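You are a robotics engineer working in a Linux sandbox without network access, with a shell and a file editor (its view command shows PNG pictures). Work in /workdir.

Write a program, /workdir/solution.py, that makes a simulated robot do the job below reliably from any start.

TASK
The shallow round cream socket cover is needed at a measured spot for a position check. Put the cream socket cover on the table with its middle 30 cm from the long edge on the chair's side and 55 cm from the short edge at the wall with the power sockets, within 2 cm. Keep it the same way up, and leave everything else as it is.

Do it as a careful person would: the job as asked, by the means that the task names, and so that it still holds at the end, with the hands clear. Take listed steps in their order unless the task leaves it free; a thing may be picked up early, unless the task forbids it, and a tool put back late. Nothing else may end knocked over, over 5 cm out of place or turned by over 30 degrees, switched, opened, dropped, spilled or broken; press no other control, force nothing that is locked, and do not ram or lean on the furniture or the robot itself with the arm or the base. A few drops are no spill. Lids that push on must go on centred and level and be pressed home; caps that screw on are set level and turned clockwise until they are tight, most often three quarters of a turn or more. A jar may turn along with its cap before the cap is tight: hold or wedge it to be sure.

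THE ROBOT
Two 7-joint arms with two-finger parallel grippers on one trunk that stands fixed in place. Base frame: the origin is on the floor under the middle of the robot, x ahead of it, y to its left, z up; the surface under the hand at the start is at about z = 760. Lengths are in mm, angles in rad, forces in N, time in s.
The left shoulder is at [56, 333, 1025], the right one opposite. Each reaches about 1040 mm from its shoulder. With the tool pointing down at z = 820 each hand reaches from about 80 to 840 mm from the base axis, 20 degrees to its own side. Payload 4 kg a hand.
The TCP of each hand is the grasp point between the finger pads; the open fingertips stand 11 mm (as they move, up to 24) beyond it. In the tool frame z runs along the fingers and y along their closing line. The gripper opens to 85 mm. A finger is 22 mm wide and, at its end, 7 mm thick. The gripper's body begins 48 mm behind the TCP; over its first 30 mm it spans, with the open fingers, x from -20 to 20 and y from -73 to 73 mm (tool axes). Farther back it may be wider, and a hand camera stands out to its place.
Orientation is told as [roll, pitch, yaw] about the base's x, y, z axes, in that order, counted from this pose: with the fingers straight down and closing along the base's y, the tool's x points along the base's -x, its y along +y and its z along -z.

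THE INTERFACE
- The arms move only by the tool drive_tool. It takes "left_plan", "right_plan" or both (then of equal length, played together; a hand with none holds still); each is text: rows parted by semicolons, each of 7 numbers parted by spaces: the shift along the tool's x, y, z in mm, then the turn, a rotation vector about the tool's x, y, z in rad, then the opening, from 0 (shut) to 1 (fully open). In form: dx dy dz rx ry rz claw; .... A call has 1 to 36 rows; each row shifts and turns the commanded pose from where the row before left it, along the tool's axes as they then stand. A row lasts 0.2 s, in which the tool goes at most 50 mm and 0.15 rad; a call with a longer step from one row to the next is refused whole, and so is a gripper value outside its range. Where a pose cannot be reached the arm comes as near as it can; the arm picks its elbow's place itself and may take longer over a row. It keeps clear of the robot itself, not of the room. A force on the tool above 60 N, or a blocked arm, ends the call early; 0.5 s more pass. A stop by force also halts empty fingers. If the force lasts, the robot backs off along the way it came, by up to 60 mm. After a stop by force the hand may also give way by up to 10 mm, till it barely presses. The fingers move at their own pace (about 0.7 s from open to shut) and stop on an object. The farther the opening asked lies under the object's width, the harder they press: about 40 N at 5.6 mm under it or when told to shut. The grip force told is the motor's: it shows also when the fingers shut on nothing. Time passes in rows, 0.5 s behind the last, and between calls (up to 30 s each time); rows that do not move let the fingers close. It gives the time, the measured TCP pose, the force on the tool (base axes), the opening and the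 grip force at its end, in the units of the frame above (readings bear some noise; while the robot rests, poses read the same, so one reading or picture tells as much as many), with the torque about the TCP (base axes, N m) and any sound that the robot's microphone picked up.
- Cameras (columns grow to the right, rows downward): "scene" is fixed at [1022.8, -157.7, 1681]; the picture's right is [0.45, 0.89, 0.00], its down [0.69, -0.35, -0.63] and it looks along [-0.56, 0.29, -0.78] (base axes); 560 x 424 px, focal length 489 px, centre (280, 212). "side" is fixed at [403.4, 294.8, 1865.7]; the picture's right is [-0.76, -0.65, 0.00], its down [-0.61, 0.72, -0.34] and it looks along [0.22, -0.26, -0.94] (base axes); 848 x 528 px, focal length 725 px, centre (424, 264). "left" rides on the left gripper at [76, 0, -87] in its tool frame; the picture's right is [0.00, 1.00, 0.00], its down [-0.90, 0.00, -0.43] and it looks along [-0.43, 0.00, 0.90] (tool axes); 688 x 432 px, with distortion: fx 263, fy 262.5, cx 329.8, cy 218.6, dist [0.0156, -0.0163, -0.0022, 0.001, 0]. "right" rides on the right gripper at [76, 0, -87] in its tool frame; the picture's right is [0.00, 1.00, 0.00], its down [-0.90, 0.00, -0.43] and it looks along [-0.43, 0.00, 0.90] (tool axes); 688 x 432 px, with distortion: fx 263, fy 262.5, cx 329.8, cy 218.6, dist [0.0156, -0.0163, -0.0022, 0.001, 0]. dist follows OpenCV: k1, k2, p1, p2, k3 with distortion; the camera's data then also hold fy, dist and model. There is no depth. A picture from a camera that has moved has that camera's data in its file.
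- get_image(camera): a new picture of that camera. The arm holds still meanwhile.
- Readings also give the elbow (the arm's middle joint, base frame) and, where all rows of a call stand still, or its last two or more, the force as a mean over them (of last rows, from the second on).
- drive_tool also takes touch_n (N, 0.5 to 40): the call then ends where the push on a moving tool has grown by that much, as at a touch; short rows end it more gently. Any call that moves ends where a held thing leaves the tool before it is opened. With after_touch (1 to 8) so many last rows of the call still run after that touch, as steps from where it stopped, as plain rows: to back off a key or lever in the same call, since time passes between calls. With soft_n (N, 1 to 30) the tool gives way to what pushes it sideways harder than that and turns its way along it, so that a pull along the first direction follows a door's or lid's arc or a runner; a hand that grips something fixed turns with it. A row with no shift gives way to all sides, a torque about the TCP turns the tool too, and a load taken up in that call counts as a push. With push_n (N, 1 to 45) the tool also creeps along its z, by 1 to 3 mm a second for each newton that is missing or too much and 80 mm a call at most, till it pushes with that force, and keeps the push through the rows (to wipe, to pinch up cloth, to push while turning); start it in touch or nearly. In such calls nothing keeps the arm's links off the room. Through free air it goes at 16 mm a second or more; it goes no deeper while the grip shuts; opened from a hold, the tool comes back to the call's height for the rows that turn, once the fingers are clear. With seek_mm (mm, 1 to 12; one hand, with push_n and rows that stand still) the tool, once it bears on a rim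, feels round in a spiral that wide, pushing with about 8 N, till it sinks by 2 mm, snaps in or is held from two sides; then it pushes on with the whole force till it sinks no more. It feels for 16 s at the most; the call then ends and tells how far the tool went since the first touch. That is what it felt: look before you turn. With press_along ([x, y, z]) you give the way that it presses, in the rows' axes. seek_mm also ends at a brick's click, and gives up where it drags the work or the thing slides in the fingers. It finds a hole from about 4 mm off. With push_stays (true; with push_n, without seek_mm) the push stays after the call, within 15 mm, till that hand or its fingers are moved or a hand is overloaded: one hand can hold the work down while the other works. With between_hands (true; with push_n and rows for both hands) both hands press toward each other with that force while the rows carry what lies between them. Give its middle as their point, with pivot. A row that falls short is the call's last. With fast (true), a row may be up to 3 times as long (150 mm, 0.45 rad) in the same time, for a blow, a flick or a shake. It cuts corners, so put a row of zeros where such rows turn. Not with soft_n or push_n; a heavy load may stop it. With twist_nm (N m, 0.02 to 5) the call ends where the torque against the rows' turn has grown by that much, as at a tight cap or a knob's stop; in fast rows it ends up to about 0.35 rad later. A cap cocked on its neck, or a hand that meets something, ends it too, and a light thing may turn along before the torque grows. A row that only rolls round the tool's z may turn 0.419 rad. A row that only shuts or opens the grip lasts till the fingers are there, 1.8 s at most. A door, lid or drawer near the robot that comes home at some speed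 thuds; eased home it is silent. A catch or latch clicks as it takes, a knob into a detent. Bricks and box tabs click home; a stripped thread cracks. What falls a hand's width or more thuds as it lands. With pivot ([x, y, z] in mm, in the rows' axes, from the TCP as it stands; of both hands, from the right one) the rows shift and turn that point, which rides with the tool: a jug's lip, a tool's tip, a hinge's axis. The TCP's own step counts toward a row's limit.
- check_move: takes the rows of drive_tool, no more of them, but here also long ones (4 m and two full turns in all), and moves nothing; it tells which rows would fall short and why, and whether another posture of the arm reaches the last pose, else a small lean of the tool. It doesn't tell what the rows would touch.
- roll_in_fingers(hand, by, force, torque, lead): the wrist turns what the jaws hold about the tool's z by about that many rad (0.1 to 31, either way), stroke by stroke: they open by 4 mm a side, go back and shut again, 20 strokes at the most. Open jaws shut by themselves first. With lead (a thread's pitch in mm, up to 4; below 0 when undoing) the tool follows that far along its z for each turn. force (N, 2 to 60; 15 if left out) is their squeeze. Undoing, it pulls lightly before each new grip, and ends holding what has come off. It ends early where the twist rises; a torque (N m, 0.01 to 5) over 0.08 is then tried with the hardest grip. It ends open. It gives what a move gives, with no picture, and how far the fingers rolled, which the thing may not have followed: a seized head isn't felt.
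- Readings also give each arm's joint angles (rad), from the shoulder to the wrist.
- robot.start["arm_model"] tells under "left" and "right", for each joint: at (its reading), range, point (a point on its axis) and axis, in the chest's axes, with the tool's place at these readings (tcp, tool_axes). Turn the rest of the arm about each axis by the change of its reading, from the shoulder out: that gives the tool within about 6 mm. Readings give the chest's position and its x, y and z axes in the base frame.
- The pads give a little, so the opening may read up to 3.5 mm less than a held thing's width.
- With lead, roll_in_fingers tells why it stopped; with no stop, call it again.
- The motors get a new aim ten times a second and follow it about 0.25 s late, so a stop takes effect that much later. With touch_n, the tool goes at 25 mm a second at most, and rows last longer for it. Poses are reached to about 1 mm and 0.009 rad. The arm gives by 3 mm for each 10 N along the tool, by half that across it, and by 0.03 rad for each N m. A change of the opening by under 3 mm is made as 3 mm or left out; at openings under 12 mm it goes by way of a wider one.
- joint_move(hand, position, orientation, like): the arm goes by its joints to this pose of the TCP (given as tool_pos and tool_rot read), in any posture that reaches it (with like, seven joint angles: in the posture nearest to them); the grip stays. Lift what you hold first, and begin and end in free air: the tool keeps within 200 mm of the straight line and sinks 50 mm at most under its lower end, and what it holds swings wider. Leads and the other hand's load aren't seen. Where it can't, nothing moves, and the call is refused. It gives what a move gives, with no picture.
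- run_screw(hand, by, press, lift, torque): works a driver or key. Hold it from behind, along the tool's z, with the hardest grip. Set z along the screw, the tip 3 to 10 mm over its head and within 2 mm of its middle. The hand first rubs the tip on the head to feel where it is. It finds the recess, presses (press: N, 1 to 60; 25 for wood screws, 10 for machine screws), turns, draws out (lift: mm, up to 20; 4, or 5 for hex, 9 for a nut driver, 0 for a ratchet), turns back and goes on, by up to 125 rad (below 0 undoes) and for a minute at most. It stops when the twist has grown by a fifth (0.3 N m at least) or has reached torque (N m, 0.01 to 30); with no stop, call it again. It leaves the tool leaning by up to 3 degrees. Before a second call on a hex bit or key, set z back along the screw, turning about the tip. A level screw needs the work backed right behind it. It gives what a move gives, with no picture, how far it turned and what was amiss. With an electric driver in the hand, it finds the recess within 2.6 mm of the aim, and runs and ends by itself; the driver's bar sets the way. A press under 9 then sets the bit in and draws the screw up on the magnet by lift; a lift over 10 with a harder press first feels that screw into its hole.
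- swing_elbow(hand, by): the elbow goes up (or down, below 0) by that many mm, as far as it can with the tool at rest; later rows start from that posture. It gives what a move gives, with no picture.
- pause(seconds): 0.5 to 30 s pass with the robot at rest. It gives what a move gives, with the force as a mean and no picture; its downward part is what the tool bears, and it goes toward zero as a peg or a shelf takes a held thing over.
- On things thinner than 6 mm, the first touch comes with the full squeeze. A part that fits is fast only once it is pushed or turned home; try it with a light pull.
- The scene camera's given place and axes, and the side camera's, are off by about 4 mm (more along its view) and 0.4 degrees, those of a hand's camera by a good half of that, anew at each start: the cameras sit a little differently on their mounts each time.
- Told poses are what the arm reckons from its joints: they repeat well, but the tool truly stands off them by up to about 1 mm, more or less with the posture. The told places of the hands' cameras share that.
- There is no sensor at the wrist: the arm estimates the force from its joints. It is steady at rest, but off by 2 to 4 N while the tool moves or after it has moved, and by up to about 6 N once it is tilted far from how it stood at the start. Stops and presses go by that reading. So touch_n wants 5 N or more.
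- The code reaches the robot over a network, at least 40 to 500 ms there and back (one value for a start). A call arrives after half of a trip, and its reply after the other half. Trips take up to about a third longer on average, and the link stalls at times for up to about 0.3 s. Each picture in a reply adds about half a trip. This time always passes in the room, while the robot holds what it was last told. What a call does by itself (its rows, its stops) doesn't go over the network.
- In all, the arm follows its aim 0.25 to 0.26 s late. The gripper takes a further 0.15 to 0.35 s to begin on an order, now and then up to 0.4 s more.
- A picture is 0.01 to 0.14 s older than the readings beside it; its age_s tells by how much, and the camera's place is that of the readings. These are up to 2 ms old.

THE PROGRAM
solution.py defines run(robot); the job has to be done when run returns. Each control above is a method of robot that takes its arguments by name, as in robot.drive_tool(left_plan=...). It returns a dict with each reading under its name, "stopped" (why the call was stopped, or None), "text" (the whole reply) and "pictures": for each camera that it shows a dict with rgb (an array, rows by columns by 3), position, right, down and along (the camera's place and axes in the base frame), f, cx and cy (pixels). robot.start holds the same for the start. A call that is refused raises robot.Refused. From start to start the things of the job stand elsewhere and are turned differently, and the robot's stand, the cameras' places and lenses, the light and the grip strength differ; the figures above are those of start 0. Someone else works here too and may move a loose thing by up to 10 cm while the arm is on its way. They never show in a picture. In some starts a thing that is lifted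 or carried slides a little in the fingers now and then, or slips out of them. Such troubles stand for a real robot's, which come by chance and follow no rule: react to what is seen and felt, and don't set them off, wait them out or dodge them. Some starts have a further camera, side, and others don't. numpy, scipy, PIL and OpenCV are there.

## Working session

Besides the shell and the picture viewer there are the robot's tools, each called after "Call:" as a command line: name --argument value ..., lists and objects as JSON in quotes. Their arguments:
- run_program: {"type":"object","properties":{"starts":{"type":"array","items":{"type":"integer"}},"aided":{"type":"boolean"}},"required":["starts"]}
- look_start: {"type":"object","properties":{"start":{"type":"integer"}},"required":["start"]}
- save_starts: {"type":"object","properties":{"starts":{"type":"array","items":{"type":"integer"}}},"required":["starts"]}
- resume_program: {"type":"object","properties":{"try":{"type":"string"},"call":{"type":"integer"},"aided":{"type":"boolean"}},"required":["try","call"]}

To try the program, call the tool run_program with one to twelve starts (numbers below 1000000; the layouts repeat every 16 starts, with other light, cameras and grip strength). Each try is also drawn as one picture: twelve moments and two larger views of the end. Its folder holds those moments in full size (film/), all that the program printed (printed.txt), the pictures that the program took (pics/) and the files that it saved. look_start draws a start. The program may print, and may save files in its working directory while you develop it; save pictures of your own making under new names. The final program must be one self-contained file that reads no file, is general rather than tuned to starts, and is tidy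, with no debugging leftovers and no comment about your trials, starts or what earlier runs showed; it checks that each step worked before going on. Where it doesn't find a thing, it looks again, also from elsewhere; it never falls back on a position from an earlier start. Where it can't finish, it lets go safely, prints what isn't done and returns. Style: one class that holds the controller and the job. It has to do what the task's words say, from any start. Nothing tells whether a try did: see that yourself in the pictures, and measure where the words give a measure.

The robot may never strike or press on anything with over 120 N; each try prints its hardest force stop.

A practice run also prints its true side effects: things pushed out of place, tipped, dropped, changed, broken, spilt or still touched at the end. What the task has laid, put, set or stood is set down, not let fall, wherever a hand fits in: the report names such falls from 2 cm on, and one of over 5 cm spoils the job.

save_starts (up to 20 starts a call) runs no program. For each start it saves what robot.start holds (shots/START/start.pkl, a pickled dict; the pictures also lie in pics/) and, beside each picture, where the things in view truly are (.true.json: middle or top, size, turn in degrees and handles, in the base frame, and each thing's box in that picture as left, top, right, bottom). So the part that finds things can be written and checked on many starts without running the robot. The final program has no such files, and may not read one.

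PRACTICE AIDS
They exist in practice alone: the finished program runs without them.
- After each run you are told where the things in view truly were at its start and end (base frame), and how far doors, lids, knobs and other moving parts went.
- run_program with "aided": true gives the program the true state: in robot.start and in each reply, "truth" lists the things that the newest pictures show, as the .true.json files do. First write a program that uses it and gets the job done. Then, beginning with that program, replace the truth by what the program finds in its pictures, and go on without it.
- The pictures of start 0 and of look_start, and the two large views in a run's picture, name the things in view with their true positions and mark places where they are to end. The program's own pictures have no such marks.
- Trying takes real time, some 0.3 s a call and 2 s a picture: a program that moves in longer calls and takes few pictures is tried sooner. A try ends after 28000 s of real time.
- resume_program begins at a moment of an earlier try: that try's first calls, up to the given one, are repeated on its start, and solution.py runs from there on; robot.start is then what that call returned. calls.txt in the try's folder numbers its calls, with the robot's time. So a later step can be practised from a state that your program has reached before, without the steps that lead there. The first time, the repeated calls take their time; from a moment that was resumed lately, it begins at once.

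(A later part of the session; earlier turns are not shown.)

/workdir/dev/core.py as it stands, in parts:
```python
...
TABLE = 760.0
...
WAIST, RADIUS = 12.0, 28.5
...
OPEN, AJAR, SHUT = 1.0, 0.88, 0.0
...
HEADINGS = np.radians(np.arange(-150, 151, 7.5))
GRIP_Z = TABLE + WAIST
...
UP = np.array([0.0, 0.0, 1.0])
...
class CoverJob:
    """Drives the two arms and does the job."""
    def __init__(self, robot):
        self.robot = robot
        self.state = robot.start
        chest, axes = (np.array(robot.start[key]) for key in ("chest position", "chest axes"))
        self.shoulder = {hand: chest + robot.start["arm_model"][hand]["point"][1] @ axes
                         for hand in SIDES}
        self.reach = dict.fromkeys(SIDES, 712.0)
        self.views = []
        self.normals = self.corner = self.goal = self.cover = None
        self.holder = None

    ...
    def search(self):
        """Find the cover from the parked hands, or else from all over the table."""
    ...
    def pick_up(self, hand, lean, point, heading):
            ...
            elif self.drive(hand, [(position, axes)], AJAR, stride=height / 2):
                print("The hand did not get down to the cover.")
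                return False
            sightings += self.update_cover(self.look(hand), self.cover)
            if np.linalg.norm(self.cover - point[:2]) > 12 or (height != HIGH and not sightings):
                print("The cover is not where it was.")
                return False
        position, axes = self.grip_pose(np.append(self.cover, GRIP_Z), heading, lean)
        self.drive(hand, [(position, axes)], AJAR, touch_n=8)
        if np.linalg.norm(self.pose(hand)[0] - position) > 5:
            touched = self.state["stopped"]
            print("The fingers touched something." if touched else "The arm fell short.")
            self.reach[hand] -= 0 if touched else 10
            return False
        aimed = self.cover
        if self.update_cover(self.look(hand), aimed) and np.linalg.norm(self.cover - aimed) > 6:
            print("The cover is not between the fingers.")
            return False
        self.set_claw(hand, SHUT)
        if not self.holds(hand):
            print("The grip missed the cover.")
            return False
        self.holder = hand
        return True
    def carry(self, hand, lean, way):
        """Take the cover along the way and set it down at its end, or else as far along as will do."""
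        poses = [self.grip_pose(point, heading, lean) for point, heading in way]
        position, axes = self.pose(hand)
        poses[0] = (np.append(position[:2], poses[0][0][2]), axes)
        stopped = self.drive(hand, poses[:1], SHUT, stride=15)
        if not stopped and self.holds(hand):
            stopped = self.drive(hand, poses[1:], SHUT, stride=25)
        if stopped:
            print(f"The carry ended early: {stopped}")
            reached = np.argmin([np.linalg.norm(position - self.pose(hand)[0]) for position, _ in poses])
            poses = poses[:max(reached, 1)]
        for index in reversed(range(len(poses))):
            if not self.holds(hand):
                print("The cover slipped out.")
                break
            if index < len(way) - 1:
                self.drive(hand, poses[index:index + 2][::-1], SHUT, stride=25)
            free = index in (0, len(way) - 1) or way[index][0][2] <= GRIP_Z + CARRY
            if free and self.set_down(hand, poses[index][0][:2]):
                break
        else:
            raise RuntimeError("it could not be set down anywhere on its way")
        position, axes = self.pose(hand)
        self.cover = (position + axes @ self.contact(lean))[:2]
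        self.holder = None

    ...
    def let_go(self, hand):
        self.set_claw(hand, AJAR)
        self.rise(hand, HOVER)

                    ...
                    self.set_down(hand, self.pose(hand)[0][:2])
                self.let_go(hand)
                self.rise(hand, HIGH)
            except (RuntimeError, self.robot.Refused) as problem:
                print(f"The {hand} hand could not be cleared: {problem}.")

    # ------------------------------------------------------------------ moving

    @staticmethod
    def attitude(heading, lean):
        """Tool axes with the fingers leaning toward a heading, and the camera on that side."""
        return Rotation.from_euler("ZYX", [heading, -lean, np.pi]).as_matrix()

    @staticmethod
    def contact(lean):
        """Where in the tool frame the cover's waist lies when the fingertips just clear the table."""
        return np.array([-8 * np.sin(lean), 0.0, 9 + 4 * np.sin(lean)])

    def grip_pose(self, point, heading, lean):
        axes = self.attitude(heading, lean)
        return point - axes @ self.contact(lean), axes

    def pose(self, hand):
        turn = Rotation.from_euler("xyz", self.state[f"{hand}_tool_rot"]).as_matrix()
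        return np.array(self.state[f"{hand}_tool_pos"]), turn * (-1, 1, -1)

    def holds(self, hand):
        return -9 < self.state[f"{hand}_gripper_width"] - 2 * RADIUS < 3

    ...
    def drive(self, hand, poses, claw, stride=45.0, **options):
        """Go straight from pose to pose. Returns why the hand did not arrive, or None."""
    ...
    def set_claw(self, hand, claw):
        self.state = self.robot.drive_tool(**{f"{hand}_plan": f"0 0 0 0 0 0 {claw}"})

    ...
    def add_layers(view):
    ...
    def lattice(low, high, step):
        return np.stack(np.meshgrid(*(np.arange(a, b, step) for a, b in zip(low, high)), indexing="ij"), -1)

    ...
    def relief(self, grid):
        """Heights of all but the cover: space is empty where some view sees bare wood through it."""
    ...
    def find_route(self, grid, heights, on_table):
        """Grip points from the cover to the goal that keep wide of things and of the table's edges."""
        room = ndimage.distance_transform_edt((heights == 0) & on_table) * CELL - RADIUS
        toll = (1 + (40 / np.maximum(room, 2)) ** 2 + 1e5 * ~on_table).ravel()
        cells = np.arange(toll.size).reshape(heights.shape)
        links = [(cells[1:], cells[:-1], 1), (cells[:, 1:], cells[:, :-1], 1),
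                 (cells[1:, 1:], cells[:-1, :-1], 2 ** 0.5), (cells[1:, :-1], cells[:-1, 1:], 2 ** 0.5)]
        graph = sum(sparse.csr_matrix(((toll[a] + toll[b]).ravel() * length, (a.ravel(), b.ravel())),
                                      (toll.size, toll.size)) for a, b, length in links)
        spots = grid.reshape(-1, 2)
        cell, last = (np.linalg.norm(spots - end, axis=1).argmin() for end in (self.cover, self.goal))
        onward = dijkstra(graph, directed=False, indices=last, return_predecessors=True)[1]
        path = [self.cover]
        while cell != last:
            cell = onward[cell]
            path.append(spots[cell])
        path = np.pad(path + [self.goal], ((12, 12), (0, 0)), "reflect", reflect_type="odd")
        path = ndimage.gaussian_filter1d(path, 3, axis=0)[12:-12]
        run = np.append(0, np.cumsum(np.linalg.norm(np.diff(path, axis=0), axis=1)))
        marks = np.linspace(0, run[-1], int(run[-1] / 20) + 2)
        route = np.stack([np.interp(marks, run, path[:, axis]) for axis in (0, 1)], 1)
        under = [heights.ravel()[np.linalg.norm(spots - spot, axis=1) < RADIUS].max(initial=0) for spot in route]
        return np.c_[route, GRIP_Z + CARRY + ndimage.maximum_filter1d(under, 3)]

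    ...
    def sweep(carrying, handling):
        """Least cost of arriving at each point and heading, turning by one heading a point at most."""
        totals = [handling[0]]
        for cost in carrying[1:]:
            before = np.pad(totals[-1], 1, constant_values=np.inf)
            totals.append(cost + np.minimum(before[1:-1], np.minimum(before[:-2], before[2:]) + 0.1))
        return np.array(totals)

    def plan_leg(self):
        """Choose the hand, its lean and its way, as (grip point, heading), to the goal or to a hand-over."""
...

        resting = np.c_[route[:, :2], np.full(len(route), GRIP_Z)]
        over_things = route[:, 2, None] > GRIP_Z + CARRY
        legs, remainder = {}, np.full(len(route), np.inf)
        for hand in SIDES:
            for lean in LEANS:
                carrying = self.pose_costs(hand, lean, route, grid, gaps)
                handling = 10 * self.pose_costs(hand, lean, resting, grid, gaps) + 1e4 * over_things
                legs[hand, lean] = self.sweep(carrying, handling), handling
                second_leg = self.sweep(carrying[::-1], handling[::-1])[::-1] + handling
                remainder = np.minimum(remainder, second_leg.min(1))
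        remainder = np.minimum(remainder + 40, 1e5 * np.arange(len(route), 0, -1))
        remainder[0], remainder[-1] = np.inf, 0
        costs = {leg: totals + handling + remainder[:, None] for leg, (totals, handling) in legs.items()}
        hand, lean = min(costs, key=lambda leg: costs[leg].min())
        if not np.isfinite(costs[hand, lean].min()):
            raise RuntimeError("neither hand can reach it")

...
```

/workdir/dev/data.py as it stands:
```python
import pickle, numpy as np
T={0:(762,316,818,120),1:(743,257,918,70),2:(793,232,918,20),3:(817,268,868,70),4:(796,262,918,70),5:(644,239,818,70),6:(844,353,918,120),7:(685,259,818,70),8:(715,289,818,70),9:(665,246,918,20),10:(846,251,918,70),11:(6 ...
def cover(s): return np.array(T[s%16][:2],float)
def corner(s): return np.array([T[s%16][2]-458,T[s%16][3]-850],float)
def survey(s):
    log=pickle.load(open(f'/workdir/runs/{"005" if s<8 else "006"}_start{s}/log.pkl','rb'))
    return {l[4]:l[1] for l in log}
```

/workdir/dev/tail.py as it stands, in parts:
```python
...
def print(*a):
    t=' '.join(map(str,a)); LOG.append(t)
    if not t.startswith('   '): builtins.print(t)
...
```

```bash
cd /workdir && head -6 runs/021_start44/printed.txt; grep -n "contact\|GRIP_Z\|WAIST" dev/core.py
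```

```text
40 -6 -3 True cover [860.3 339.5] z aim 781.2 z 780.8 rise 2.7 w 56.0 56.0 down 783.5 False False
40 -4 -3 True cover [860.9 338.7] z aim 781.2 z 781.3 rise 1.5 w 56.9 56.9 down 783.0 False False
40 -2 -3 True cover [860.6 338.9] z aim 781.2 z 781.1 rise 1.8 w 56.9 56.9 down 782.7 False False
40 0 -3 True cover [861.7 337.9] z aim 781.2 z 780.9 rise 2.1 w 56.9 56.9 down 782.8 False False
40 2 -3 True cover [860.6 338.9] z aim 781.2 z 781.4 rise 1.6 w 56.9 56.9 down 783.0 False False
40 4 -3 True cover [861.1 338.4] z aim 781.2 z 780.2 rise 2.9 w 56.3 56.3 down 783.1 False False
22:WAIST, RADIUS = 12.0, 28.5
41:GRIP_Z = TABLE + WAIST
167:            position, axes = self.grip_pose(np.append(self.cover, GRIP_Z + height), heading, lean)
177:        position, axes = self.grip_pose(np.append(self.cover, GRIP_Z), heading, lean)
213:            free = index in (0, len(way) - 1) or way[index][0][2] <= GRIP_Z + CARRY
219:        self.cover = (position + axes @ self.contact(lean))[:2]
225:        rest = GRIP_Z - (axes @ self.contact(np.arccos(min(1.0, -axes[2, 2]))))[2]
257:    def contact(lean):
263:        return point - axes @ self.contact(lean), axes
313:        if position[2] < GRIP_Z + height:
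314:            position[2] = GRIP_Z + height + 10
318:        if self.pose(hand)[0][2] < GRIP_Z + height / 2:
473:        scale = (eye[2] - TABLE - WAIST) / (eye[2] - TABLE - PROFILE[:, 0])
480:            warmth, grey = (self.sample(view, view[key], rays, WAIST, np.nan) for key in ("warmth", "grey"))
497:        pale = self.sample(view, view["pale"], grid, WAIST)
556:        return np.c_[route, GRIP_Z + CARRY + ndimage.maximum_filter1d(under, 3)]
561:        tcp = points[:, None] - axes @ self.contact(lean)
575:        hovering = np.linalg.norm(wrist + (GRIP_Z + HOVER - points[:, 2, None, None]) * UP, axis=-1)
598:        resting = np.c_[route[:, :2], np.full(len(route), GRIP_Z)]
599:        over_things = route[:, 2, None] > GRIP_Z + CARRY
```

```bash
cd /workdir && python3 - <<'EOF'
p='dev/core.py'
s=open(p).read()
def rep(a,b,n=1):
    global s
    assert s.count(a)==n,(s.count(a),a)
    s=s.replace(a,b)
rep("GRIP_Z = TABLE + WAIST\n","GRIP_Z, GRIP_OFFSET = TABLE + 21.0, 2.0\nEASY_REACH = 760.0\n")
a=s.index("    @staticmethod\n    def contact"); b=s.index("    def pose(self")
s=s[:a]+'''    def grip_pose(self, point, heading, lean):
        """The tool's pose for a cover at a point; at GRIP_Z the shut fingertips just meet the table."""
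        axes = self.attitude(heading, lean)
        return point + GRIP_OFFSET * axes[:, 0], axes

'''+s[b:]
rep('''        position, axes = self.pose(hand)
        self.cover = (position + axes @ self.contact(lean))[:2]
''','''        self.cover = self.pose(hand)[0][:2]
''')
rep('''        rest = GRIP_Z - (axes @ self.contact(np.arccos(min(1.0, -axes[2, 2]))))[2]
        self.drive(hand, [(np.append(xy, max(position[2] - 15, rest + 15)), axes)], SHUT, stride=15)
        for touch in (6, 9, 12):
            self.drive(hand, [(np.append(xy, rest - 3), axes)], SHUT, touch_n=touch)
            height = self.pose(hand)[0][2] - rest
            if height < 6 or not self.holds(hand):
                return True
        return height < 16 and''','''        self.drive(hand, [(np.append(xy, max(position[2] - 15, GRIP_Z + 16)), axes)], SHUT, stride=15)
        for touch in (6, 9, 12):
            self.drive(hand, [(np.append(xy, GRIP_Z - 2), axes)], SHUT, touch_n=touch)
            height = self.pose(hand)[0][2] - GRIP_Z
            if height < 7 or not self.holds(hand):
                return True
        return height < 17 and''')
rep("tcp = points[:, None] - axes @ self.contact(lean)","tcp = points[:, None] + GRIP_OFFSET * axes[:, :, 0]")
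rep('''        """Grip points from the cover to the goal that keep wide of things and of the table's edges."""
''','''        """Grip points from the cover to the goal, wide of things and edges and within easy reach."""
''')
rep('''        toll = (1 + (40 / np.maximum(room, 2)) ** 2 + 1e5 * ~on_table).ravel()
''','''        stretch = np.min([np.linalg.norm(grid - shoulder[:2], axis=-1) for shoulder in self.shoulder.values()], 0)
        toll = (1 + (40 / np.maximum(room, 2)) ** 2 + (np.maximum(stretch - EASY_REACH, 0) / 20) ** 2
                + 1e5 * ~on_table).ravel()
''')
open(p,'w').write(s)
EOF
grep -n "GRIP_Z\|HOVER\|HIGH\|LOW" dev/core.py; find . -name '*.true.json' | head -5; find . -name '*.true.json' | wc -l
```

```text
41:GRIP_Z, GRIP_OFFSET = TABLE + 21.0, 2.0
43:CARRY, LOW, HOVER, HIGH = 30.0, 45.0, 85.0, 205.0
141:        self.rise(hand, HIGH)
167:        for height in (HIGH, HOVER, LOW):
168:            position, axes = self.grip_pose(np.append(self.cover, GRIP_Z + height), heading, lean)
169:            if height == HIGH:
175:            if np.linalg.norm(self.cover - point[:2]) > 12 or (height != HIGH and not sightings):
178:        position, axes = self.grip_pose(np.append(self.cover, GRIP_Z), heading, lean)
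214:            free = index in (0, len(way) - 1) or way[index][0][2] <= GRIP_Z + CARRY
225:        self.drive(hand, [(np.append(xy, max(position[2] - 15, GRIP_Z + 16)), axes)], SHUT, stride=15)
227:            self.drive(hand, [(np.append(xy, GRIP_Z - 2), axes)], SHUT, touch_n=touch)
228:            height = self.pose(hand)[0][2] - GRIP_Z
235:        self.rise(hand, HOVER)
244:                self.rise(hand, HIGH)
256:        """The tool's pose for a cover at a point; at GRIP_Z the shut fingertips just meet the table."""
308:        if position[2] < GRIP_Z + height:
309:            position[2] = GRIP_Z + height + 10
310:            if height > HOVER:
313:        if self.pose(hand)[0][2] < GRIP_Z + height / 2:
553:        return np.c_[route, GRIP_Z + CARRY + ndimage.maximum_filter1d(under, 3)]
572:        hovering = np.linalg.norm(wrist + (GRIP_Z + HOVER - points[:, 2, None, None]) * UP, axis=-1)
595:        resting = np.c_[route[:, :2], np.full(len(route), GRIP_Z)]
596:        over_things = route[:, 2, None] > GRIP_Z + CARRY
./shots/13/pics/000_side.true.json
./shots/13/pics/000_scene.true.json
./shots/13/pics/000_right.true.json
./shots/13/pics/000_left.true.json
./shots/14/pics/000_side.true.json
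8
```

```bash
cd /workdir && python3 - <<'EOF'
p='dev/core.py'
s=open(p).read()
a='''        if position[2] < GRIP_Z + height:
            position[2] = GRIP_Z + height + 10
'''
b='''        if position[2] < GRIP_Z + height - 10:
            position[2] = GRIP_Z + height
'''
assert s.count(a)==1
open(p,'w').write(s.replace(a,b))
import json,glob
T={}
for f in sorted(glob.glob('shots/13/pics/*.true.json')):
    d=json.load(open(f)); print(f,list(d))
    for t in d.get('things',[]):
        T[(t.get('name'),str(t.get('middle') or t.get('top')))]=t
print(len(T))
for k,t in list(T.items())[:3]: print(t)
for k,t in T.items():
    sz=t.get('size')
    if 'bulb' in k[0] and sz and max(sz)<45: continue
    print(k,sz,[v for kk,v in t.items() if 'turn' in kk])
EOF
cp dev/core.py solution.py
```

```text
shots/13/pics/000_left.true.json ['time_s', 'things']
shots/13/pics/000_right.true.json ['time_s', 'things']
shots/13/pics/000_scene.true.json ['time_s', 'things']
shots/13/pics/000_side.true.json ['time_s', 'things']
15
{'name': 'socket cover', 'centre': [648.0, 150.0, 777.0], 'size': [57.0, 57.0, 33.0], 'yaw': 0.0, 'tilt': 0, 'foot_top_z': [760.0, 793.0], 'box': [332, 346, 367, 382]}
{'name': 'oak table', 'top': [818.0, 70.0, 760.0], 'size': [900.0, 1680.0], 'yaw': 0.0}
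{'name': 'ceiling canopy', 'centre': [545.0, 210.0, 782.0], 'size': [49.0, 49.0, 55.0], 'yaw': 146.0, 'tilt': 94, 'foot_top_z': [751.0, 813.0], 'box': [396, 376, 437, 420]}
('socket cover', 'None') [57.0, 57.0, 33.0] []
('oak table', '[818.0, 70.0, 760.0]') [900.0, 1680.0] []
('ceiling canopy', 'None') [49.0, 49.0, 55.0] []
('brass lamp holder cap', 'None') [36.0, 36.0, 22.0] []
('bell lamp holder cap', 'None') [36.0, 36.0, 25.0] []
('brass lamp holder', 'None') [37.0, 37.0, 41.0] []
('brown lamp holder cap', 'None') [36.0, 36.0, 24.0] []
('bell lamp holder', 'None') [57.0, 57.0, 39.0] []
('brown lamp holder', 'None') [36.0, 36.0, 41.0] []
('domed lamp holder cap', 'None') [38.0, 38.0, 22.0] []
('blue connector', 'None') None []
('black connector lead second wire bend', 'None') None []
('black connector lead first wire bend', 'None') None []
('black connector', 'None') None []
('domed lamp holder', 'None') [38.0, 38.0, 43.0] []
```

```bash
cd /workdir/dev && nproc && cat > stress.py <<'EOF'
import sys,pickle,glob,re,io,contextlib,os; sys.path.insert(0,'/workdir/dev')
os.environ['OMP_NUM_THREADS']='1'
import numpy as np, cv2, core as S
from scipy import ndimage
from data import *
from multiprocessing import Pool
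cv2.setNumThreads(1)
class R: pass
def job(s):
    r=R(); r.start=pickle.load(open(f'/workdir/shots/{s%16}/start.pkl','rb')); return S.CoverJob(r)
LOGS=sorted(glob.glob('/workdir/runs/008*/log.pkl')+glob.glob('/workdir/runs/009*/log.pkl')+glob.glob('/workdir/runs/018*/log.pkl'))
num=lambda f:int(re.search(r'start(\d+)',f)[1])
G=S.CoverJob.lattice(np.array([-150,-20.]),np.array([700,1600.]),S.CELL)
def one_map(f):
    L=pickle.load(open(f,'rb')); s=num(f); j=job(s)
    j.views=[j.add_layers(dict(v,cover=v.get('cover'))) for v in L['views']]
    return j.relief(G+corner(s))
def reference():
    if not os.path.exists('ref.npy'):
        with Pool() as p: M=np.array(p.map(one_map,[f for f in LOGS if '018' in f or '009' in f]))
        np.save('ref.npy',np.sort(M,0)[1])
    return np.load('ref.npy')
def trial(f):
    L=pickle.load(open(f,'rb')); s=num(f); j=job(s); c0=corner(s)
    n,first,_=L['legs'][0]
    j.views=[j.add_layers(dict(v,cover=first)) for v in L['views'][:n]]
    j.corner,j.goal,j.normals=L['corner'],L['goal'],L['normals']
    H=j.relief(j.lattice(j.corner+(-150,-20),j.corner+(700,1600),S.CELL))
    ref=np.where(G.min(-1)>15,reference(),0)
    room=ndimage.distance_transform_edt(ref==0)*5-S.RADIUS
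    solid=ref[...,None]>S.LAYERS; gaps=ndimage.distance_transform_edt(~solid,(5,5,10))
    grid=j.lattice(j.corner+(-150,-20),j.corner+(700,1600),S.CELL)
    out=[]
    bases=[first,np.array([c0[0]+78,240.+c0[1]+780])]
    for b,base in enumerate(bases):
      for r in ((50,100) if b==0 else (70,)):
        for a in np.radians(np.arange(0,360,30)+s*7):
            c=base+r*np.array([np.cos(a),np.sin(a)]); i=np.round((c-c0-G[0,0])/5).astype(int)
            if room[i[0],i[1]]<2 or c[0]-c0[0]<30: continue
            H2=np.where(np.linalg.norm(grid-c,axis=-1)<S.RADIUS+5,0,H); j.relief=lambda g:H2
            j.cover=c; legs=[]; fg=pg=99; top=0; ok=False
            try:
              for k in range(5):
                with contextlib.redirect_stdout(io.StringIO()): hand,lean,way=j.plan_leg()
                legs.append((hand[0],round(np.degrees(lean)),round(np.degrees(way[0][1])),way[-1][0][:2].round().astype(int).tolist()))
                P=[(np.append(way[0][0][:2],S.GRIP_Z),way[0][1])]+way+[(np.append(way[-1][0][:2],S.GRIP_Z),way[-1][1])]
                for p,h in P:
                    t,A=j.grip_pose(p,h,lean); sp=np.array(S.FINGERS+S.PALM,float); C=t+sp[:,:3]@A.T
                    g=ndimage.map_coordinates(gaps,((C-(*(G[0,0]+c0),760))/(5,5,10)).T,order=1,mode='nearest')-sp[:,3]
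                    fg=min(fg,g[:8].min()); pg=min(pg,g[8:].min()); top=max(top,p[2]-S.GRIP_Z)
                j.cover=way[-1][0][:2]
                if np.linalg.norm(j.cover-j.goal)<1: ok=True; break
            except RuntimeError as e: legs.append(str(e))
            out.append((s,b,c.round().astype(int).tolist(),(c-c0).round().astype(int).tolist(),round(room[i[0],i[1]]),ok,round(fg),round(pg),round(top),legs))
    return out
if __name__=='__main__':
    ref=reference()
    cv2.imwrite('o.png',cv2.resize(cv2.applyColorMap((ref[::-1,::-1]*2.6).astype(np.uint8),cv2.COLORMAP_JET),None,fx=4,fy=4,interpolation=0))
    F={num(f)%16:f for f in LOGS}; print(sorted(F))
    with Pool() as p: res=sum(p.map(trial,list(F.values())),[])
    pickle.dump(res,open('stress.pkl','wb'))
    print(len(res),'fail',sum(not r[5] for r in res),'legs',np.bincount([len(r[9]) for r in res]),'over',sum(r[8]>30 for r in res))
    for r in res:
        if not r[5] or r[6]<4 or r[7]<4 or r[8]>30 or len(r[9])>2: print(r)
EOF
time python3 stress.py
```

```text
2
[0, 2, 3, 4, 5, 6, 7, 8, 9, 10, 11, 12, 13, 14, 15]
367 fail 0 legs [  0  52 315] over 0
(18, 0, [888, 189], [428, 1019], 13, True, -1, -12, 30, [('l', 40, 30, [553, 226]), ('r', 10, 45, [759, -279])])
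(19, 0, [776, 236], [366, 1016], 8, True, -6, -3, 30, [('l', 20, 60, [480, 202]), ('r', 0, 30, [707, -226])])
(19, 0, [881, 197], [471, 977], 13, True, 23, -7, 30, [('l', 30, 15, [481, 216]), ('r', 0, 22, [707, -226])])
(20, 0, [893, 247], [433, 1027], 19, True, 5, -8, 30, [('l', 40, 30, [536, 220]), ('r', 10, 38, [760, -231])])
(44, 0, [876, 235], [416, 1015], 7, True, -6, 22, 30, [('l', 40, -53, [537, 235]), ('r', 10, 38, [761, -224])])
(44, 0, [922, 217], [462, 997], 12, True, 11, -6, 30, [('l', 40, 15, [536, 230]), ('r', 10, 38, [761, -224])])
(31, 0, [606, 239], [246, 969], 7, True, -3, -6, 30, [('l', 10, -7, [430, 232]), ('r', 0, 38, [660, -174])])
(42, 0, [893, 249], [433, 1029], 24, True, 5, -8, 30, [('l', 40, 30, [535, 221]), ('r', 10, 38, [759, -232])])
(42, 0, [924, 195], [464, 975], 8, True, 8, -20, 30, [('l', 40, 15, [537, 235]), ('r', 10, 38, [759, -232])])
(42, 0, [942, 243], [482, 1023], 12, True, 14, 2, 30, [('l', 40, -7, [537, 233]), ('r', 10, 38, [759, -232])])
(32, 1, [487, 240], [127, 970], 3, True, 3, 30, 30, [('r', 10, -7, [662, -171])])
(38, 0, [928, 298], [468, 1028], 22, True, 14, 2, 30, [('l', 40, 7, [529, 227]), ('r', 10, 38, [760, -176])])
real	1m58.300s
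user	3m35.899s
sys	0m8.347s
```

View /workdir/dev/o.png

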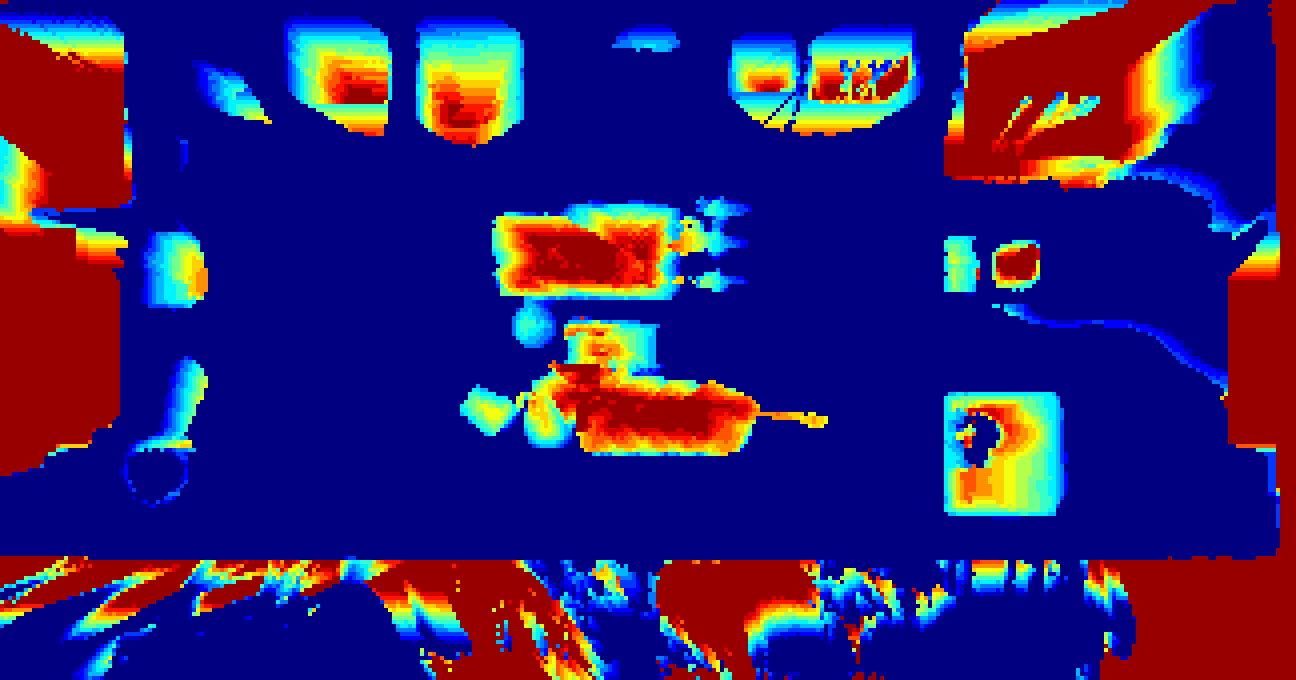

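```bash
cd /workdir && python3 - <<'EOF'
p='dev/core.py'
s=open(p).read()
def rep(a,b,n=1):
    global s
    assert s.count(a)==n,(s.count(a),a)
    s=s.replace(a,b)
rep("        self.views = []\n","        self.views, self.snags = [], []\n")
rep('''        self.drive(hand, [(position, axes)], AJAR, touch_n=8)
        if np.linalg.norm(self.pose(hand)[0] - position) > 5:
            touched = self.state["stopped"]
            print("The fingers touched something." if touched else "The arm fell short.")
            self.reach[hand] -= 0 if touched else 10
            return False
''','''        self.drive(hand, [(position, axes)], AJAR, touch_n=8)
        if np.linalg.norm(self.pose(hand)[0] - position) > 5:
            touched = self.state["stopped"]
            print("The hand touched something." if touched else "The arm fell short.")
            self.reach[hand] -= 0 if touched else 10
            self.snags.append((self.cover, lean, heading))
            return False
''')
rep('''                legs[hand, lean] = self.sweep(carrying, handling), handling
''','''                for spot, failed_lean, heading in self.snags:
                    if failed_lean == lean and np.linalg.norm(spot - self.cover) < 10:
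                        handling[0] += 300 * (np.abs(HEADINGS - heading) < 0.2)
                legs[hand, lean] = self.sweep(carrying, handling), handling
''')
open(p,'w').write(s)
EOF
cat > dev/nooks.py <<'EOF'

class Dev(Dev):
    def deliver(self):
        true=self.goal; c=self.corner
        spots={918:[(416,1015),(330,1120),(462,997),(330,1120),(464,975),(330,1120),(433,1029)],868:[(366,1016),(330,1120),(471,977),(330,1120)],818:[(246,969),(330,1120),(127,970)]}[int(round((c[0]+458-18)/50)*50+18)]
        for s in spots:
            self.goal=c+s; print('== test spot',self.goal.round()); super().deliver()
        self.goal=true; super().deliver()
EOF
cat dev/core.py dev/tail.py dev/nooks.py > solution.py
```

```text
(no output)
```

Call:
run_program --starts '[44,35,40]'

```text
start 44: the program ran to its end; ended at 368 s after 248 calls; force stops 0; side effects: none; picture: runs/022_start44/film.png
truly, at the start (base frame, mm): 
truly, at the end (base frame, mm): socket cover middle [761.0, -224.0, 775.0], turned 63.0 degrees; oak table top [918.0, 70.0, 760.0], turned 0.0 degrees; clear light bulb middle [592.0, -468.0, 787.0], turned 90.0 degrees; amber light bulb middle [592.0, -402.0, 787.0], turned 90.0 degrees; spare bulb tray middle [590.0, -435.0, 775.0], turned 0.0 degrees; magnifying glass middle [620.0, 605.0, 769.0], turned 165.0 degrees; blackened light bulb middle [825.0, -453.0, 856.0], turned 90.0 degrees; black connector middle [632.0, -202.0, 817.0], turned to -0.0 degrees (shut -70.0, open 70.0); test lamp plug middle [670.0, -763.0, 894.0], turned -180.0 degrees; ceiling canopy middle [645.0, 210.0, 782.0], turned 146.0 degrees; black connector lead second wire bend middle [639.0, -155.0, 824.0], turned to -0.0 degrees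 (shut -70.0, open 70.0); test lamp cord middle [717.0, -635.0, 778.0]; brass lamp holder cap middle [675.0, 168.0, 804.0], turned 35.0 degrees; test lamp switch middle [830.0, -383.0, 804.0], turned to -22.0 degrees (shut -22.0, open 22.0); bell lamp holder cap middle [623.0, 133.0, 804.0], turned 50.0 degrees; black connector lead first wire bend middle [643.0, -122.0, 826.0], turned to -0.0 degrees (shut -70.0, open 70.0)
truly, parts that move: black connector turns from -70 (shut) to 70 (open) degrees: -0 at the start, -0 to -0 on the way, -0 at the end; black connector lead second wire bend turns from -70 (shut) to 70 (open) degrees: -0 at the start, -0 to -0 on the way, -0 at the end; test lamp switch turns from -22 (shut) to 22 (open) degrees: -22 at the start, -22 to -22 on the way, -22 at the end; black connector lead first wire bend turns from -70 (shut) to 70 (open) degrees: -0 at the start, -0 to -0 on the way, -0 at the end; lot one bulb carton flap turns from 0 (shut) to 170 (open) degrees: 0 at the start, 0 to 0 on the way, 0 at the end; lot two bulb carton flap turns from 0 (shut) to 170 (open) degrees: 0 at the start, 0 to 0 on the way, 0 at the end; blue connector turns from -70 (shut) to 70 (open) degrees: -0 at the start, -0 to -0 on the way, -0 at the end; blue connector lead first wire bend turns from -70 (shut) to 70 (open) degrees: -0 at the start, -0 to -0 on the way, -0 at the end
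Table corner [ 461. -774.], goal [ 761. -224.], cover [830. 254.].
== test spot [877. 241.]
The left hand takes the cover to [877. 241.].
Done: the cover stands 416 mm from the long edge and 1014 mm from the short edge.
== test spot [791. 346.]
The left hand takes the cover to [791. 346.].
The cover is not where it was.
The cover is at [937. 256.].
The left hand takes the cover to [791. 346.].
The cover is at [815. 319.].
The left hand takes the cover to [791. 346.].
Done: the cover stands 331 mm from the long edge and 1119 mm from the short edge.
== test spot [923. 223.]
The left hand takes the cover to [923. 223.].
Done: the cover stands 462 mm from the long edge and 997 mm from the short edge.
== test spot [791. 346.]
The left hand takes the cover to [791. 346.].
Done: the cover stands 333 mm from the long edge and 1122 mm from the short edge.
== test spot [925. 201.]
The left hand takes the cover to [925. 201.].
Done: the cover stands 465 mm from the long edge and 974 mm from the short edge.
== test spot [791. 346.]
The left hand takes the cover to [791. 346.].
Done: the cover stands 332 mm from the long edge and 1121 mm from the short edge.
== test spot [894. 255.]
The left hand takes the cover to [894. 255.].
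Done: the cover stands 432 mm from the long edge and 1029 mm from the short edge.
The left hand takes the cover to [537. 235.].
The cover is at [535. 233.].
The right hand takes the cover to [ 761. -224.].
Done: the cover stands 301 mm from the long edge and 551 mm from the short edge.

start 35: the program ran to its end; ended at 216 s after 155 calls; force stops 0; side effects: none; picture: runs/022_start35/film.png
truly, at the start (base frame, mm): 
truly, at the end (base frame, mm): socket cover middle [709.0, -230.0, 775.0], turned 59.0 degrees; oak table top [868.0, 70.0, 760.0], turned 0.0 degrees; clear light bulb middle [542.0, -468.0, 787.0], turned 90.0 degrees; amber light bulb middle [542.0, -402.0, 787.0], turned 90.0 degrees; spare bulb tray middle [540.0, -435.0, 775.0], turned 0.0 degrees; blackened light bulb middle [775.0, -453.0, 856.0], turned 90.0 degrees; magnifying glass middle [570.0, 605.0, 769.0], turned 165.0 degrees; black connector middle [582.0, -202.0, 817.0], turned to -0.0 degrees (shut -70.0, open 70.0); test lamp plug middle [620.0, -763.0, 894.0], turned -180.0 degrees; ceiling canopy middle [595.0, 210.0, 782.0], turned 146.0 degrees; test lamp switch middle [780.0, -383.0, 804.0], turned to -22.0 degrees (shut -22.0, open 22.0); black connector lead second wire bend middle [589.0, -155.0, 824.0], turned to -0.0 degrees (shut -70.0, open 70.0); test lamp cord middle [667.0, -635.0, 778.0]; test lamp middle [775.0, -425.0, 795.0], turned 90.0 degrees; brass lamp holder cap middle [625.0, 168.0, 804.0], turned 35.0 degrees; black connector lead first wire bend middle [593.0, -122.0, 826.0], turned to -0.0 degrees (shut -70.0, open 70.0)
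truly, parts that move: black connector turns from -70 (shut) to 70 (open) degrees: -0 at the start, -0 to -0 on the way, -0 at the end; test lamp switch turns from -22 (shut) to 22 (open) degrees: -22 at the start, -22 to -22 on the way, -22 at the end; black connector lead second wire bend turns from -70 (shut) to 70 (open) degrees: -0 at the start, -0 to -0 on the way, -0 at the end; black connector lead first wire bend turns from -70 (shut) to 70 (open) degrees: -0 at the start, -0 to -0 on the way, -0 at the end; lot one bulb carton flap turns from 0 (shut) to 170 (open) degrees: 0 at the start, 0 to 0 on the way, 0 at the end; lot two bulb carton flap turns from 0 (shut) to 170 (open) degrees: 0 at the start, 0 to 0 on the way, 0 at the end; blue connector turns from -70 (shut) to 70 (open) degrees: -0 at the start, -0 to -0 on the way, -0 at the end; blue connector lead first wire bend turns from -70 (shut) to 70 (open) degrees: -0 at the start, -0 to -0 on the way, -0 at the end
Table corner [ 411. -781.], goal [ 709. -230.], cover [814. 270.].
== test spot [777. 235.]
The left hand takes the cover to [777. 235.].
The cover is not where it was.
The cover is at [863. 302.].
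The left hand takes the cover to [777. 235.].
Done: the cover stands 366 mm from the long edge and 1014 mm from the short edge.
== test spot [741. 339.]
The left hand takes the cover to [741. 339.].
Done: the cover stands 335 mm from the long edge and 1115 mm from the short edge.
== test spot [882. 196.]
The left hand takes the cover to [882. 196.].
Done: the cover stands 476 mm from the long edge and 975 mm from the short edge.
== test spot [741. 339.]
The left hand takes the cover to [741. 339.].
Done: the cover stands 336 mm from the long edge and 1119 mm from the short edge.
The left hand takes the cover to [482. 209.].
The cover is at [484. 208.].
The right hand takes the cover to [ 709. -230.].
Done: the cover stands 300 mm from the long edge and 549 mm from the short edge.

start 40: the program ran to its end; ended at 164 s after 113 calls; force stops 0; side effects: none; picture: runs/022_start40/film.png
truly, at the start (base frame, mm): 
truly, at the end (base frame, mm): socket cover middle [659.0, -229.0, 775.0], turned -11.0 degrees; oak table top [818.0, 70.0, 760.0], turned 0.0 degrees; clear light bulb middle [492.0, -468.0, 787.0], turned 90.0 degrees; amber light bulb middle [492.0, -402.0, 787.0], turned 90.0 degrees; blackened light bulb middle [725.0, -453.0, 856.0], turned 90.0 degrees; spare bulb tray middle [490.0, -435.0, 775.0], turned 0.0 degrees; test lamp switch middle [730.0, -383.0, 804.0], turned to -22.0 degrees (shut -22.0, open 22.0); black connector middle [532.0, -202.0, 817.0], turned to -0.0 degrees (shut -70.0, open 70.0); magnifying glass middle [520.0, 605.0, 769.0], turned 165.0 degrees; test lamp middle [725.0, -425.0, 795.0], turned 90.0 degrees; test lamp plug middle [570.0, -763.0, 894.0], turned -180.0 degrees; test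 lamp cord middle [617.0, -635.0, 778.0]; ceiling canopy middle [545.0, 210.0, 782.0], turned 146.0 degrees; black connector lead second wire bend middle [539.0, -155.0, 824.0], turned to -0.0 degrees (shut -70.0, open 70.0); brass lamp holder cap middle [564.0, 163.0, 804.0], turned 36.0 degrees; black connector lead first wire bend middle [543.0, -122.0, 826.0], turned to -0.0 degrees (shut -70.0, open 70.0)
truly, parts that move: test lamp switch turns from -22 (shut) to 22 (open) degrees: -22 at the start, -22 to -22 on the way, -22 at the end; black connector turns from -70 (shut) to 70 (open) degrees: -0 at the start, -0 to -0 on the way, -0 at the end; black connector lead second wire bend turns from -70 (shut) to 70 (open) degrees: -0 at the start, -0 to -0 on the way, -0 at the end; black connector lead first wire bend turns from -70 (shut) to 70 (open) degrees: -0 at the start, -0 to -0 on the way, -0 at the end; lot one bulb carton flap turns from 0 (shut) to 170 (open) degrees: 0 at the start, 0 to 0 on the way, 0 at the end; lot two bulb carton flap turns from 0 (shut) to 170 (open) degrees: 0 at the start, 0 to 0 on the way, 0 at the end; blue connector turns from -70 (shut) to 70 (open) degrees: -0 at the start, -0 to -0 on the way, -0 at the end; blue connector lead first wire bend turns from -70 (shut) to 70 (open) degrees: -0 at the start, -0 to -0 on the way, -0 at the end
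Table corner [ 358. -778.], goal [ 660. -229.], cover [725. 285.].
== test spot [604. 191.]
The left hand takes the cover to [604. 191.].
Done: the cover stands 244 mm from the long edge and 971 mm from the short edge.
== test spot [688. 342.]
The left hand takes the cover to [688. 342.].
Done: the cover stands 328 mm from the long edge and 1122 mm from the short edge.
== test spot [485. 192.]
The left hand takes the cover to [485. 192.].
Done: the cover stands 125 mm from the long edge and 972 mm from the short edge.
The right hand takes the cover to [ 660. -229.].
Done: the cover stands 301 mm from the long edge and 550 mm from the short edge.
```

```bash
cd /workdir && grep -n "The cover is at \[937" -A34 runs/022_start44/log.txt | sed -E 's/ q \[[^]]*\] elbow \[[^]]*\]//' | cut -c1-250; echo; grep -h -A1 "claw 0.0" runs/022*/log.txt | grep -o " w [0-9.]*" | paste - - | tr '\n' ';'
```

```text
59:The cover is at [937. 256.].
60-The left hand takes the cover to [791. 346.].
61-   lean 40.0 headings [-22. -45. -45. -45.] top 811.0
62-   [87.5] left drive err [0.9 0.1 1.6] 0.3deg pos [924.2, 255.4, 988.9] w 75.2 F [-1.3, -0.9, 0.3]  
63-   view 23 ([937.8, 256.2], 0.94)
64-   [90.1] left drive err [-1.9 -1.8 -4.5] 0.2deg pos [937.3, 253.8, 862.8] w 75.2 F [-2.1, -0.7, 0.4]  
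65-   view 24 ([937.9, 255.7], 0.9)
66-   [92.4] left drive err [0.6 0.8 4.8] 0.5deg pos [939.9, 255.9, 832.1] w 75.2 F [-1.0, -3.1, 0.1]  
67-   view 25 ([937.8, 255.3], 0.89)
68-   [95.5] left drive{'touch_n': 8} err [ 0.5  0.4 -0.7] 0.2deg pos [939.7, 255.1, 781.6] w 75.2 F [-0.5, -1.8, -0.6]  
69-   view 26 ([937.5, 255.2], 0.97)
70-   [97.9] left claw 0.0 pos [940.4, 255.5, 785.0] w 55.3 F [-1.0, -2.9, 3.5]  
71-   [99.0] left drive err [-1.  -0.6 -5.5] 0.5deg pos [939.4, 254.9, 806.8] w 53.6 F [-0.2, -1.1, -1.3]  
72-   [101.8] left drive err [-0.1 -0.9  3.1] 0.3deg pos [792.1, 343.5, 815.4] w 53.6 F [0.3, -2.0, -0.4]  
73-   [102.9] left drive err [-0.   0.3 -1.2] 0.2deg pos [792.2, 344.7, 799.2] w 53.6 F [-1.0, -2.9, 2.0]  
74-   [104.7] left drive{'touch_n': 6} err [1.1 0.8 9.5] 0.2deg pos [793.3, 345.2, 788.5] w 53.6 F [-2.6, -3.3, 2.2] stopped in row 1 (left hand): the force on the tool changed by as much as was asked; the commanded pose now lies on the row's line, a
75-   [106.1] left drive{'touch_n': 9} err [1.1 0.3 9.4] 0.5deg pos [793.3, 344.7, 788.4] w 53.6 F [-0.5, -1.0, 0.9] stopped in row 1 (left hand): the force on the tool changed by as much as was asked; the commanded pose now lies on the row's line, a
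76-   [107.3] left drive{'touch_n': 12} err [1.4 0.3 9.3] 0.7deg pos [793.6, 344.7, 788.3] w 53.6 F [-2.9, -1.6, 10.9]  
77-   [108.6] left drive err [ -1.8   0.3 -10. ] 0.8deg pos [802.6, 331.3, 802.3] w 53.6 F [-1.2, -1.1, 0.5]  
78-   [109.5] left drive err [-0.1 -0.6 -0.4] 0.1deg pos [804.3, 330.4, 796.6] w 53.6 F [-1.0, -4.2, 1.2]  
79-   [111.1] left drive{'touch_n': 6} err [1.  0.4 9.6] 0.1deg pos [805.4, 331.4, 788.6] w 53.6 F [-1.9, -2.8, 2.3] stopped in row 1 (left hand): the force on the tool changed by as much as was asked; the commanded pose now lies on the row's line, a
80-   [112.5] left drive{'touch_n': 9} err [0.9 0.1 9.6] 0.2deg pos [805.3, 331.1, 788.6] w 53.6 F [-1.4, -2.3, 1.1] stopped in row 1 (left hand): the force on the tool changed by as much as was asked; the commanded pose now lies on the row's line, a
81-   [113.6] left drive{'touch_n': 12} err [ 0.5 -0.   9.3] 0.9deg pos [804.9, 331.0, 788.3] w 53.6 F [-3.0, -2.1, 11.0]  
82-   [114.9] left drive err [-0.7  0.2 -9. ] 0.8deg pos [814.8, 316.9, 803.3] w 53.6 F [-2.0, -0.4, -0.5]  
83-   [115.8] left drive err [-0.4 -0.8 -0.2] 0.1deg pos [815.1, 315.9, 796.8] w 53.6 F [-0.5, -1.5, 1.2]  
84-   [117.5] left drive{'touch_n': 6} err [1.7 1.6 9.6] 0.1deg pos [817.2, 318.3, 788.6] w 53.6 F [-1.3, -0.8, 1.8] stopped in row 1 (left hand): the force on the tool changed by as much as was asked; the commanded pose now lies on the row's line, a
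85-   [118.9] left drive{'touch_n': 9} err [0.5 0.2 9.7] 0.4deg pos [816.0, 316.9, 788.7] w 53.6 F [-1.8, -1.9, 1.2] stopped in row 1 (left hand): the force on the tool changed by as much as was asked; the commanded pose now lies on the row's line, a
86-   [120.4] left drive{'touch_n': 12} err [0.4 0.9 9.6] 0.4deg pos [815.9, 317.6, 788.6] w 53.6 F [-1.8, -1.8, -0.9] stopped in row 1 (left hand): the force on the tool changed by as much as was asked; the commanded pose now lies on the row's line,
87-   [121.7] left claw 0.88 pos [815.5, 316.8, 788.2] w 75.2 F [0.6, -1.3, 1.1]  
88-   [122.9] left drive err [-0.2  0.4 -0.1] 0.1deg pos [815.3, 317.2, 865.9] w 75.2 F [-2.7, -2.9, 0.7]  
89-   view 27 ([814.9, 319.5], 1.0)
90-   [124.6] left drive err [ 0.4 -0.8 -0.4] 0.1deg pos [815.7, 316.4, 985.6] w 75.2 F [-0.5, -2.2, -1.0]  
91-The cover is at [815. 319.].
92-The left hand takes the cover to [791. 346.].
93-   lean 20.0 headings [0.] top 811.0

 w 56.4	 w 56.4; w 56.8	 w 56.8; w 56.4	 w 56.4; w 56.0	 w 56.0; w 56.4	 w 56.4; w 56.4	 w 56.4; w 56.4	 w 56.4; w 56.4	 w 56.4; w 56.4	 w 56.4; w 56.4	 w 56.4; w 56.0	 w 56.0; w 55.3	 w 53.6; w 56.3	 w 56.3; w 56.9	 w 56.9; w 56.9	 w 56.9; w 56.3	 w 56.3; w 56.3	 w 56.3; w 55.6	 w 55.6; w 56.3	 w 56.3; w 56.3	 w 56.3;
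```

```bash
cd /workdir && python3 - <<'EOF'
p='dev/core.py'
s=open(p).read()
def rep(a,b,n=1):
    global s
    assert s.count(a)==n,(s.count(a),a)
    s=s.replace(a,b)
rep('''        for touch in (6, 9, 12):
            self.drive(hand, [(np.append(xy, GRIP_Z - 2), axes)], SHUT, touch_n=touch)
''','''        touched = False
        for touch in (6, 9, 12):
            self.drive(hand, [(np.append(xy, GRIP_Z - 2), axes)], SHUT, touch_n=touch)
            touched = touched or bool(self.state["stopped"])
''')
rep('''        return height < 17 and bool(self.state["stopped"])''','''        return touched and height < 17''')
open(p,'w').write(s)
EOF
grep -n " 9[5-9]\.[0-9] s" runs/022_start44/calls.txt
cat dev/core.py > solution.py; cat >> solution.py <<'EOF'
def run(robot):
    import pickle
    s0=dict(robot.start)
    if 'arm_model' not in s0: s0['arm_model']=pickle.load(open('/workdir/shots/0/start.pkl','rb'))['arm_model']
    class R:
        start=s0
        def __getattr__(self,k): return getattr(robot,k)
    j=CoverJob(R()); h='left'
    p,A=j.grip_pose(np.array([937.8,255.3,GRIP_Z]),np.radians(-22.5),np.radians(40))
    print(j.pose(h)[0],j.state['left_gripper_width'])
    d=A[:,0]*(1,1,0); d/=np.linalg.norm(d)
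    for dx,dz in [(0,0),(0,0),(2,-1),(0,0),(-2,-1),(0,-2),(4,-1),(-4,0),(-4,-2),(0,0),(-2,0),(2,0)]:
        j.set_claw(h,AJAR); j.drive(h,[(p+dx*d+dz*UP,A)],AJAR,touch_n=8); z=j.pose(h)[0]; j.set_claw(h,SHUT)
        print(dx,dz,z,j.pose(h)[0][2],j.state['left_gripper_width'])
    j.let_go(h)
EOF
```

```text
67:67 95.5 s drive_tool
68:68 95.7 s get_image
69:69 97.9 s drive_tool
70:70 99.0 s drive_tool
```

Call:
resume_program --try "022_start44" --call 69

```text
start 44: the program ran to its end; ended at 153 s after 38 calls; force stops 0; side effects: none; picture: runs/023_start44/film.png
truly, at the start (base frame, mm): 
truly, at the end (base frame, mm): socket cover middle [937.0, 255.0, 775.0], turned 153.0 degrees; oak table top [918.0, 70.0, 760.0], turned 0.0 degrees; bulb carton middle [864.0, 154.0, 785.0], turned -2.0 degrees; sorting tray middle [1058.0, 230.0, 774.0], turned 2.0 degrees; bulb carton middle [814.0, 154.0, 785.0], turned -1.0 degrees; dashboard bulb middle [879.0, 94.0, 776.0], turned 156.0 degrees; dashboard bulb middle [894.0, 85.0, 778.0], turned 37.0 degrees; slim festoon bulb middle [867.0, 99.0, 766.0], turned -2.0 degrees; dashboard bulb middle [844.0, 95.0, 769.0], turned -134.0 degrees; pear bulb middle [876.0, 75.0, 775.0], turned -96.0 degrees; dashboard bulb middle [824.0, 98.0, 769.0], turned 97.0 degrees; smoked long festoon bulb middle [828.0, 77.0, 779.0], turned 108.0 degrees; festoon bulb middle [871.0, 61.0, 767.0], turned -3.0 degrees; warning lamp middle [838.0, 53.0, 781.0], turned 175.0 degrees; festoon bulb middle [870.0, 56.0, 776.0], turned -8.0 degrees; side light bulb middle [805.0, 93.0, 777.0], turned -79.0 degrees
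truly, parts that move: black connector turns from -70 (shut) to 70 (open) degrees: -0 at the start, -0 to -0 on the way, -0 at the end; black connector lead second wire bend turns from -70 (shut) to 70 (open) degrees: -0 at the start, -0 to -0 on the way, -0 at the end; test lamp switch turns from -22 (shut) to 22 (open) degrees: -22 at the start, -22 to -22 on the way, -22 at the end; black connector lead first wire bend turns from -70 (shut) to 70 (open) degrees: -0 at the start, -0 to -0 on the way, -0 at the end; blue connector turns from -70 (shut) to 70 (open) degrees: -0 at the start, -0 to -0 on the way, -0 at the end; blue connector lead first wire bend turns from -70 (shut) to 70 (open) degrees: -0 at the start, -0 to -0 on the way, -0 at the end
[940.2 255.5 784.9] 55.3
0 0 [939.6 254.9 782.8] 784.5 55.6
0 0 [939.2 254.7 782.7] 783.4 56.0
2 -1 [941.4 254.4 781.1] 784.7 54.7
0 0 [938.5 255.2 782.6] 784.6 55.6
-2 -1 [937.6 255.5 781.1] 784.7 55.6
0 -2 [939.6 254.7 780.8] 784.5 55.3
4 -1 [942.5 252.5 779.8] 785.0 54.4
-4 0 [935.7 256.2 782.2] 783.1 56.3
-4 -2 [935.5 256.2 780.5] 783.1 56.3
0 0 [939.2 254.9 783.3] 784.6 55.6
-2 0 [937.  255.5 782.2] 783.3 56.3
2 0 [940.1 254.1 782.4] 784.9 55.3
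```

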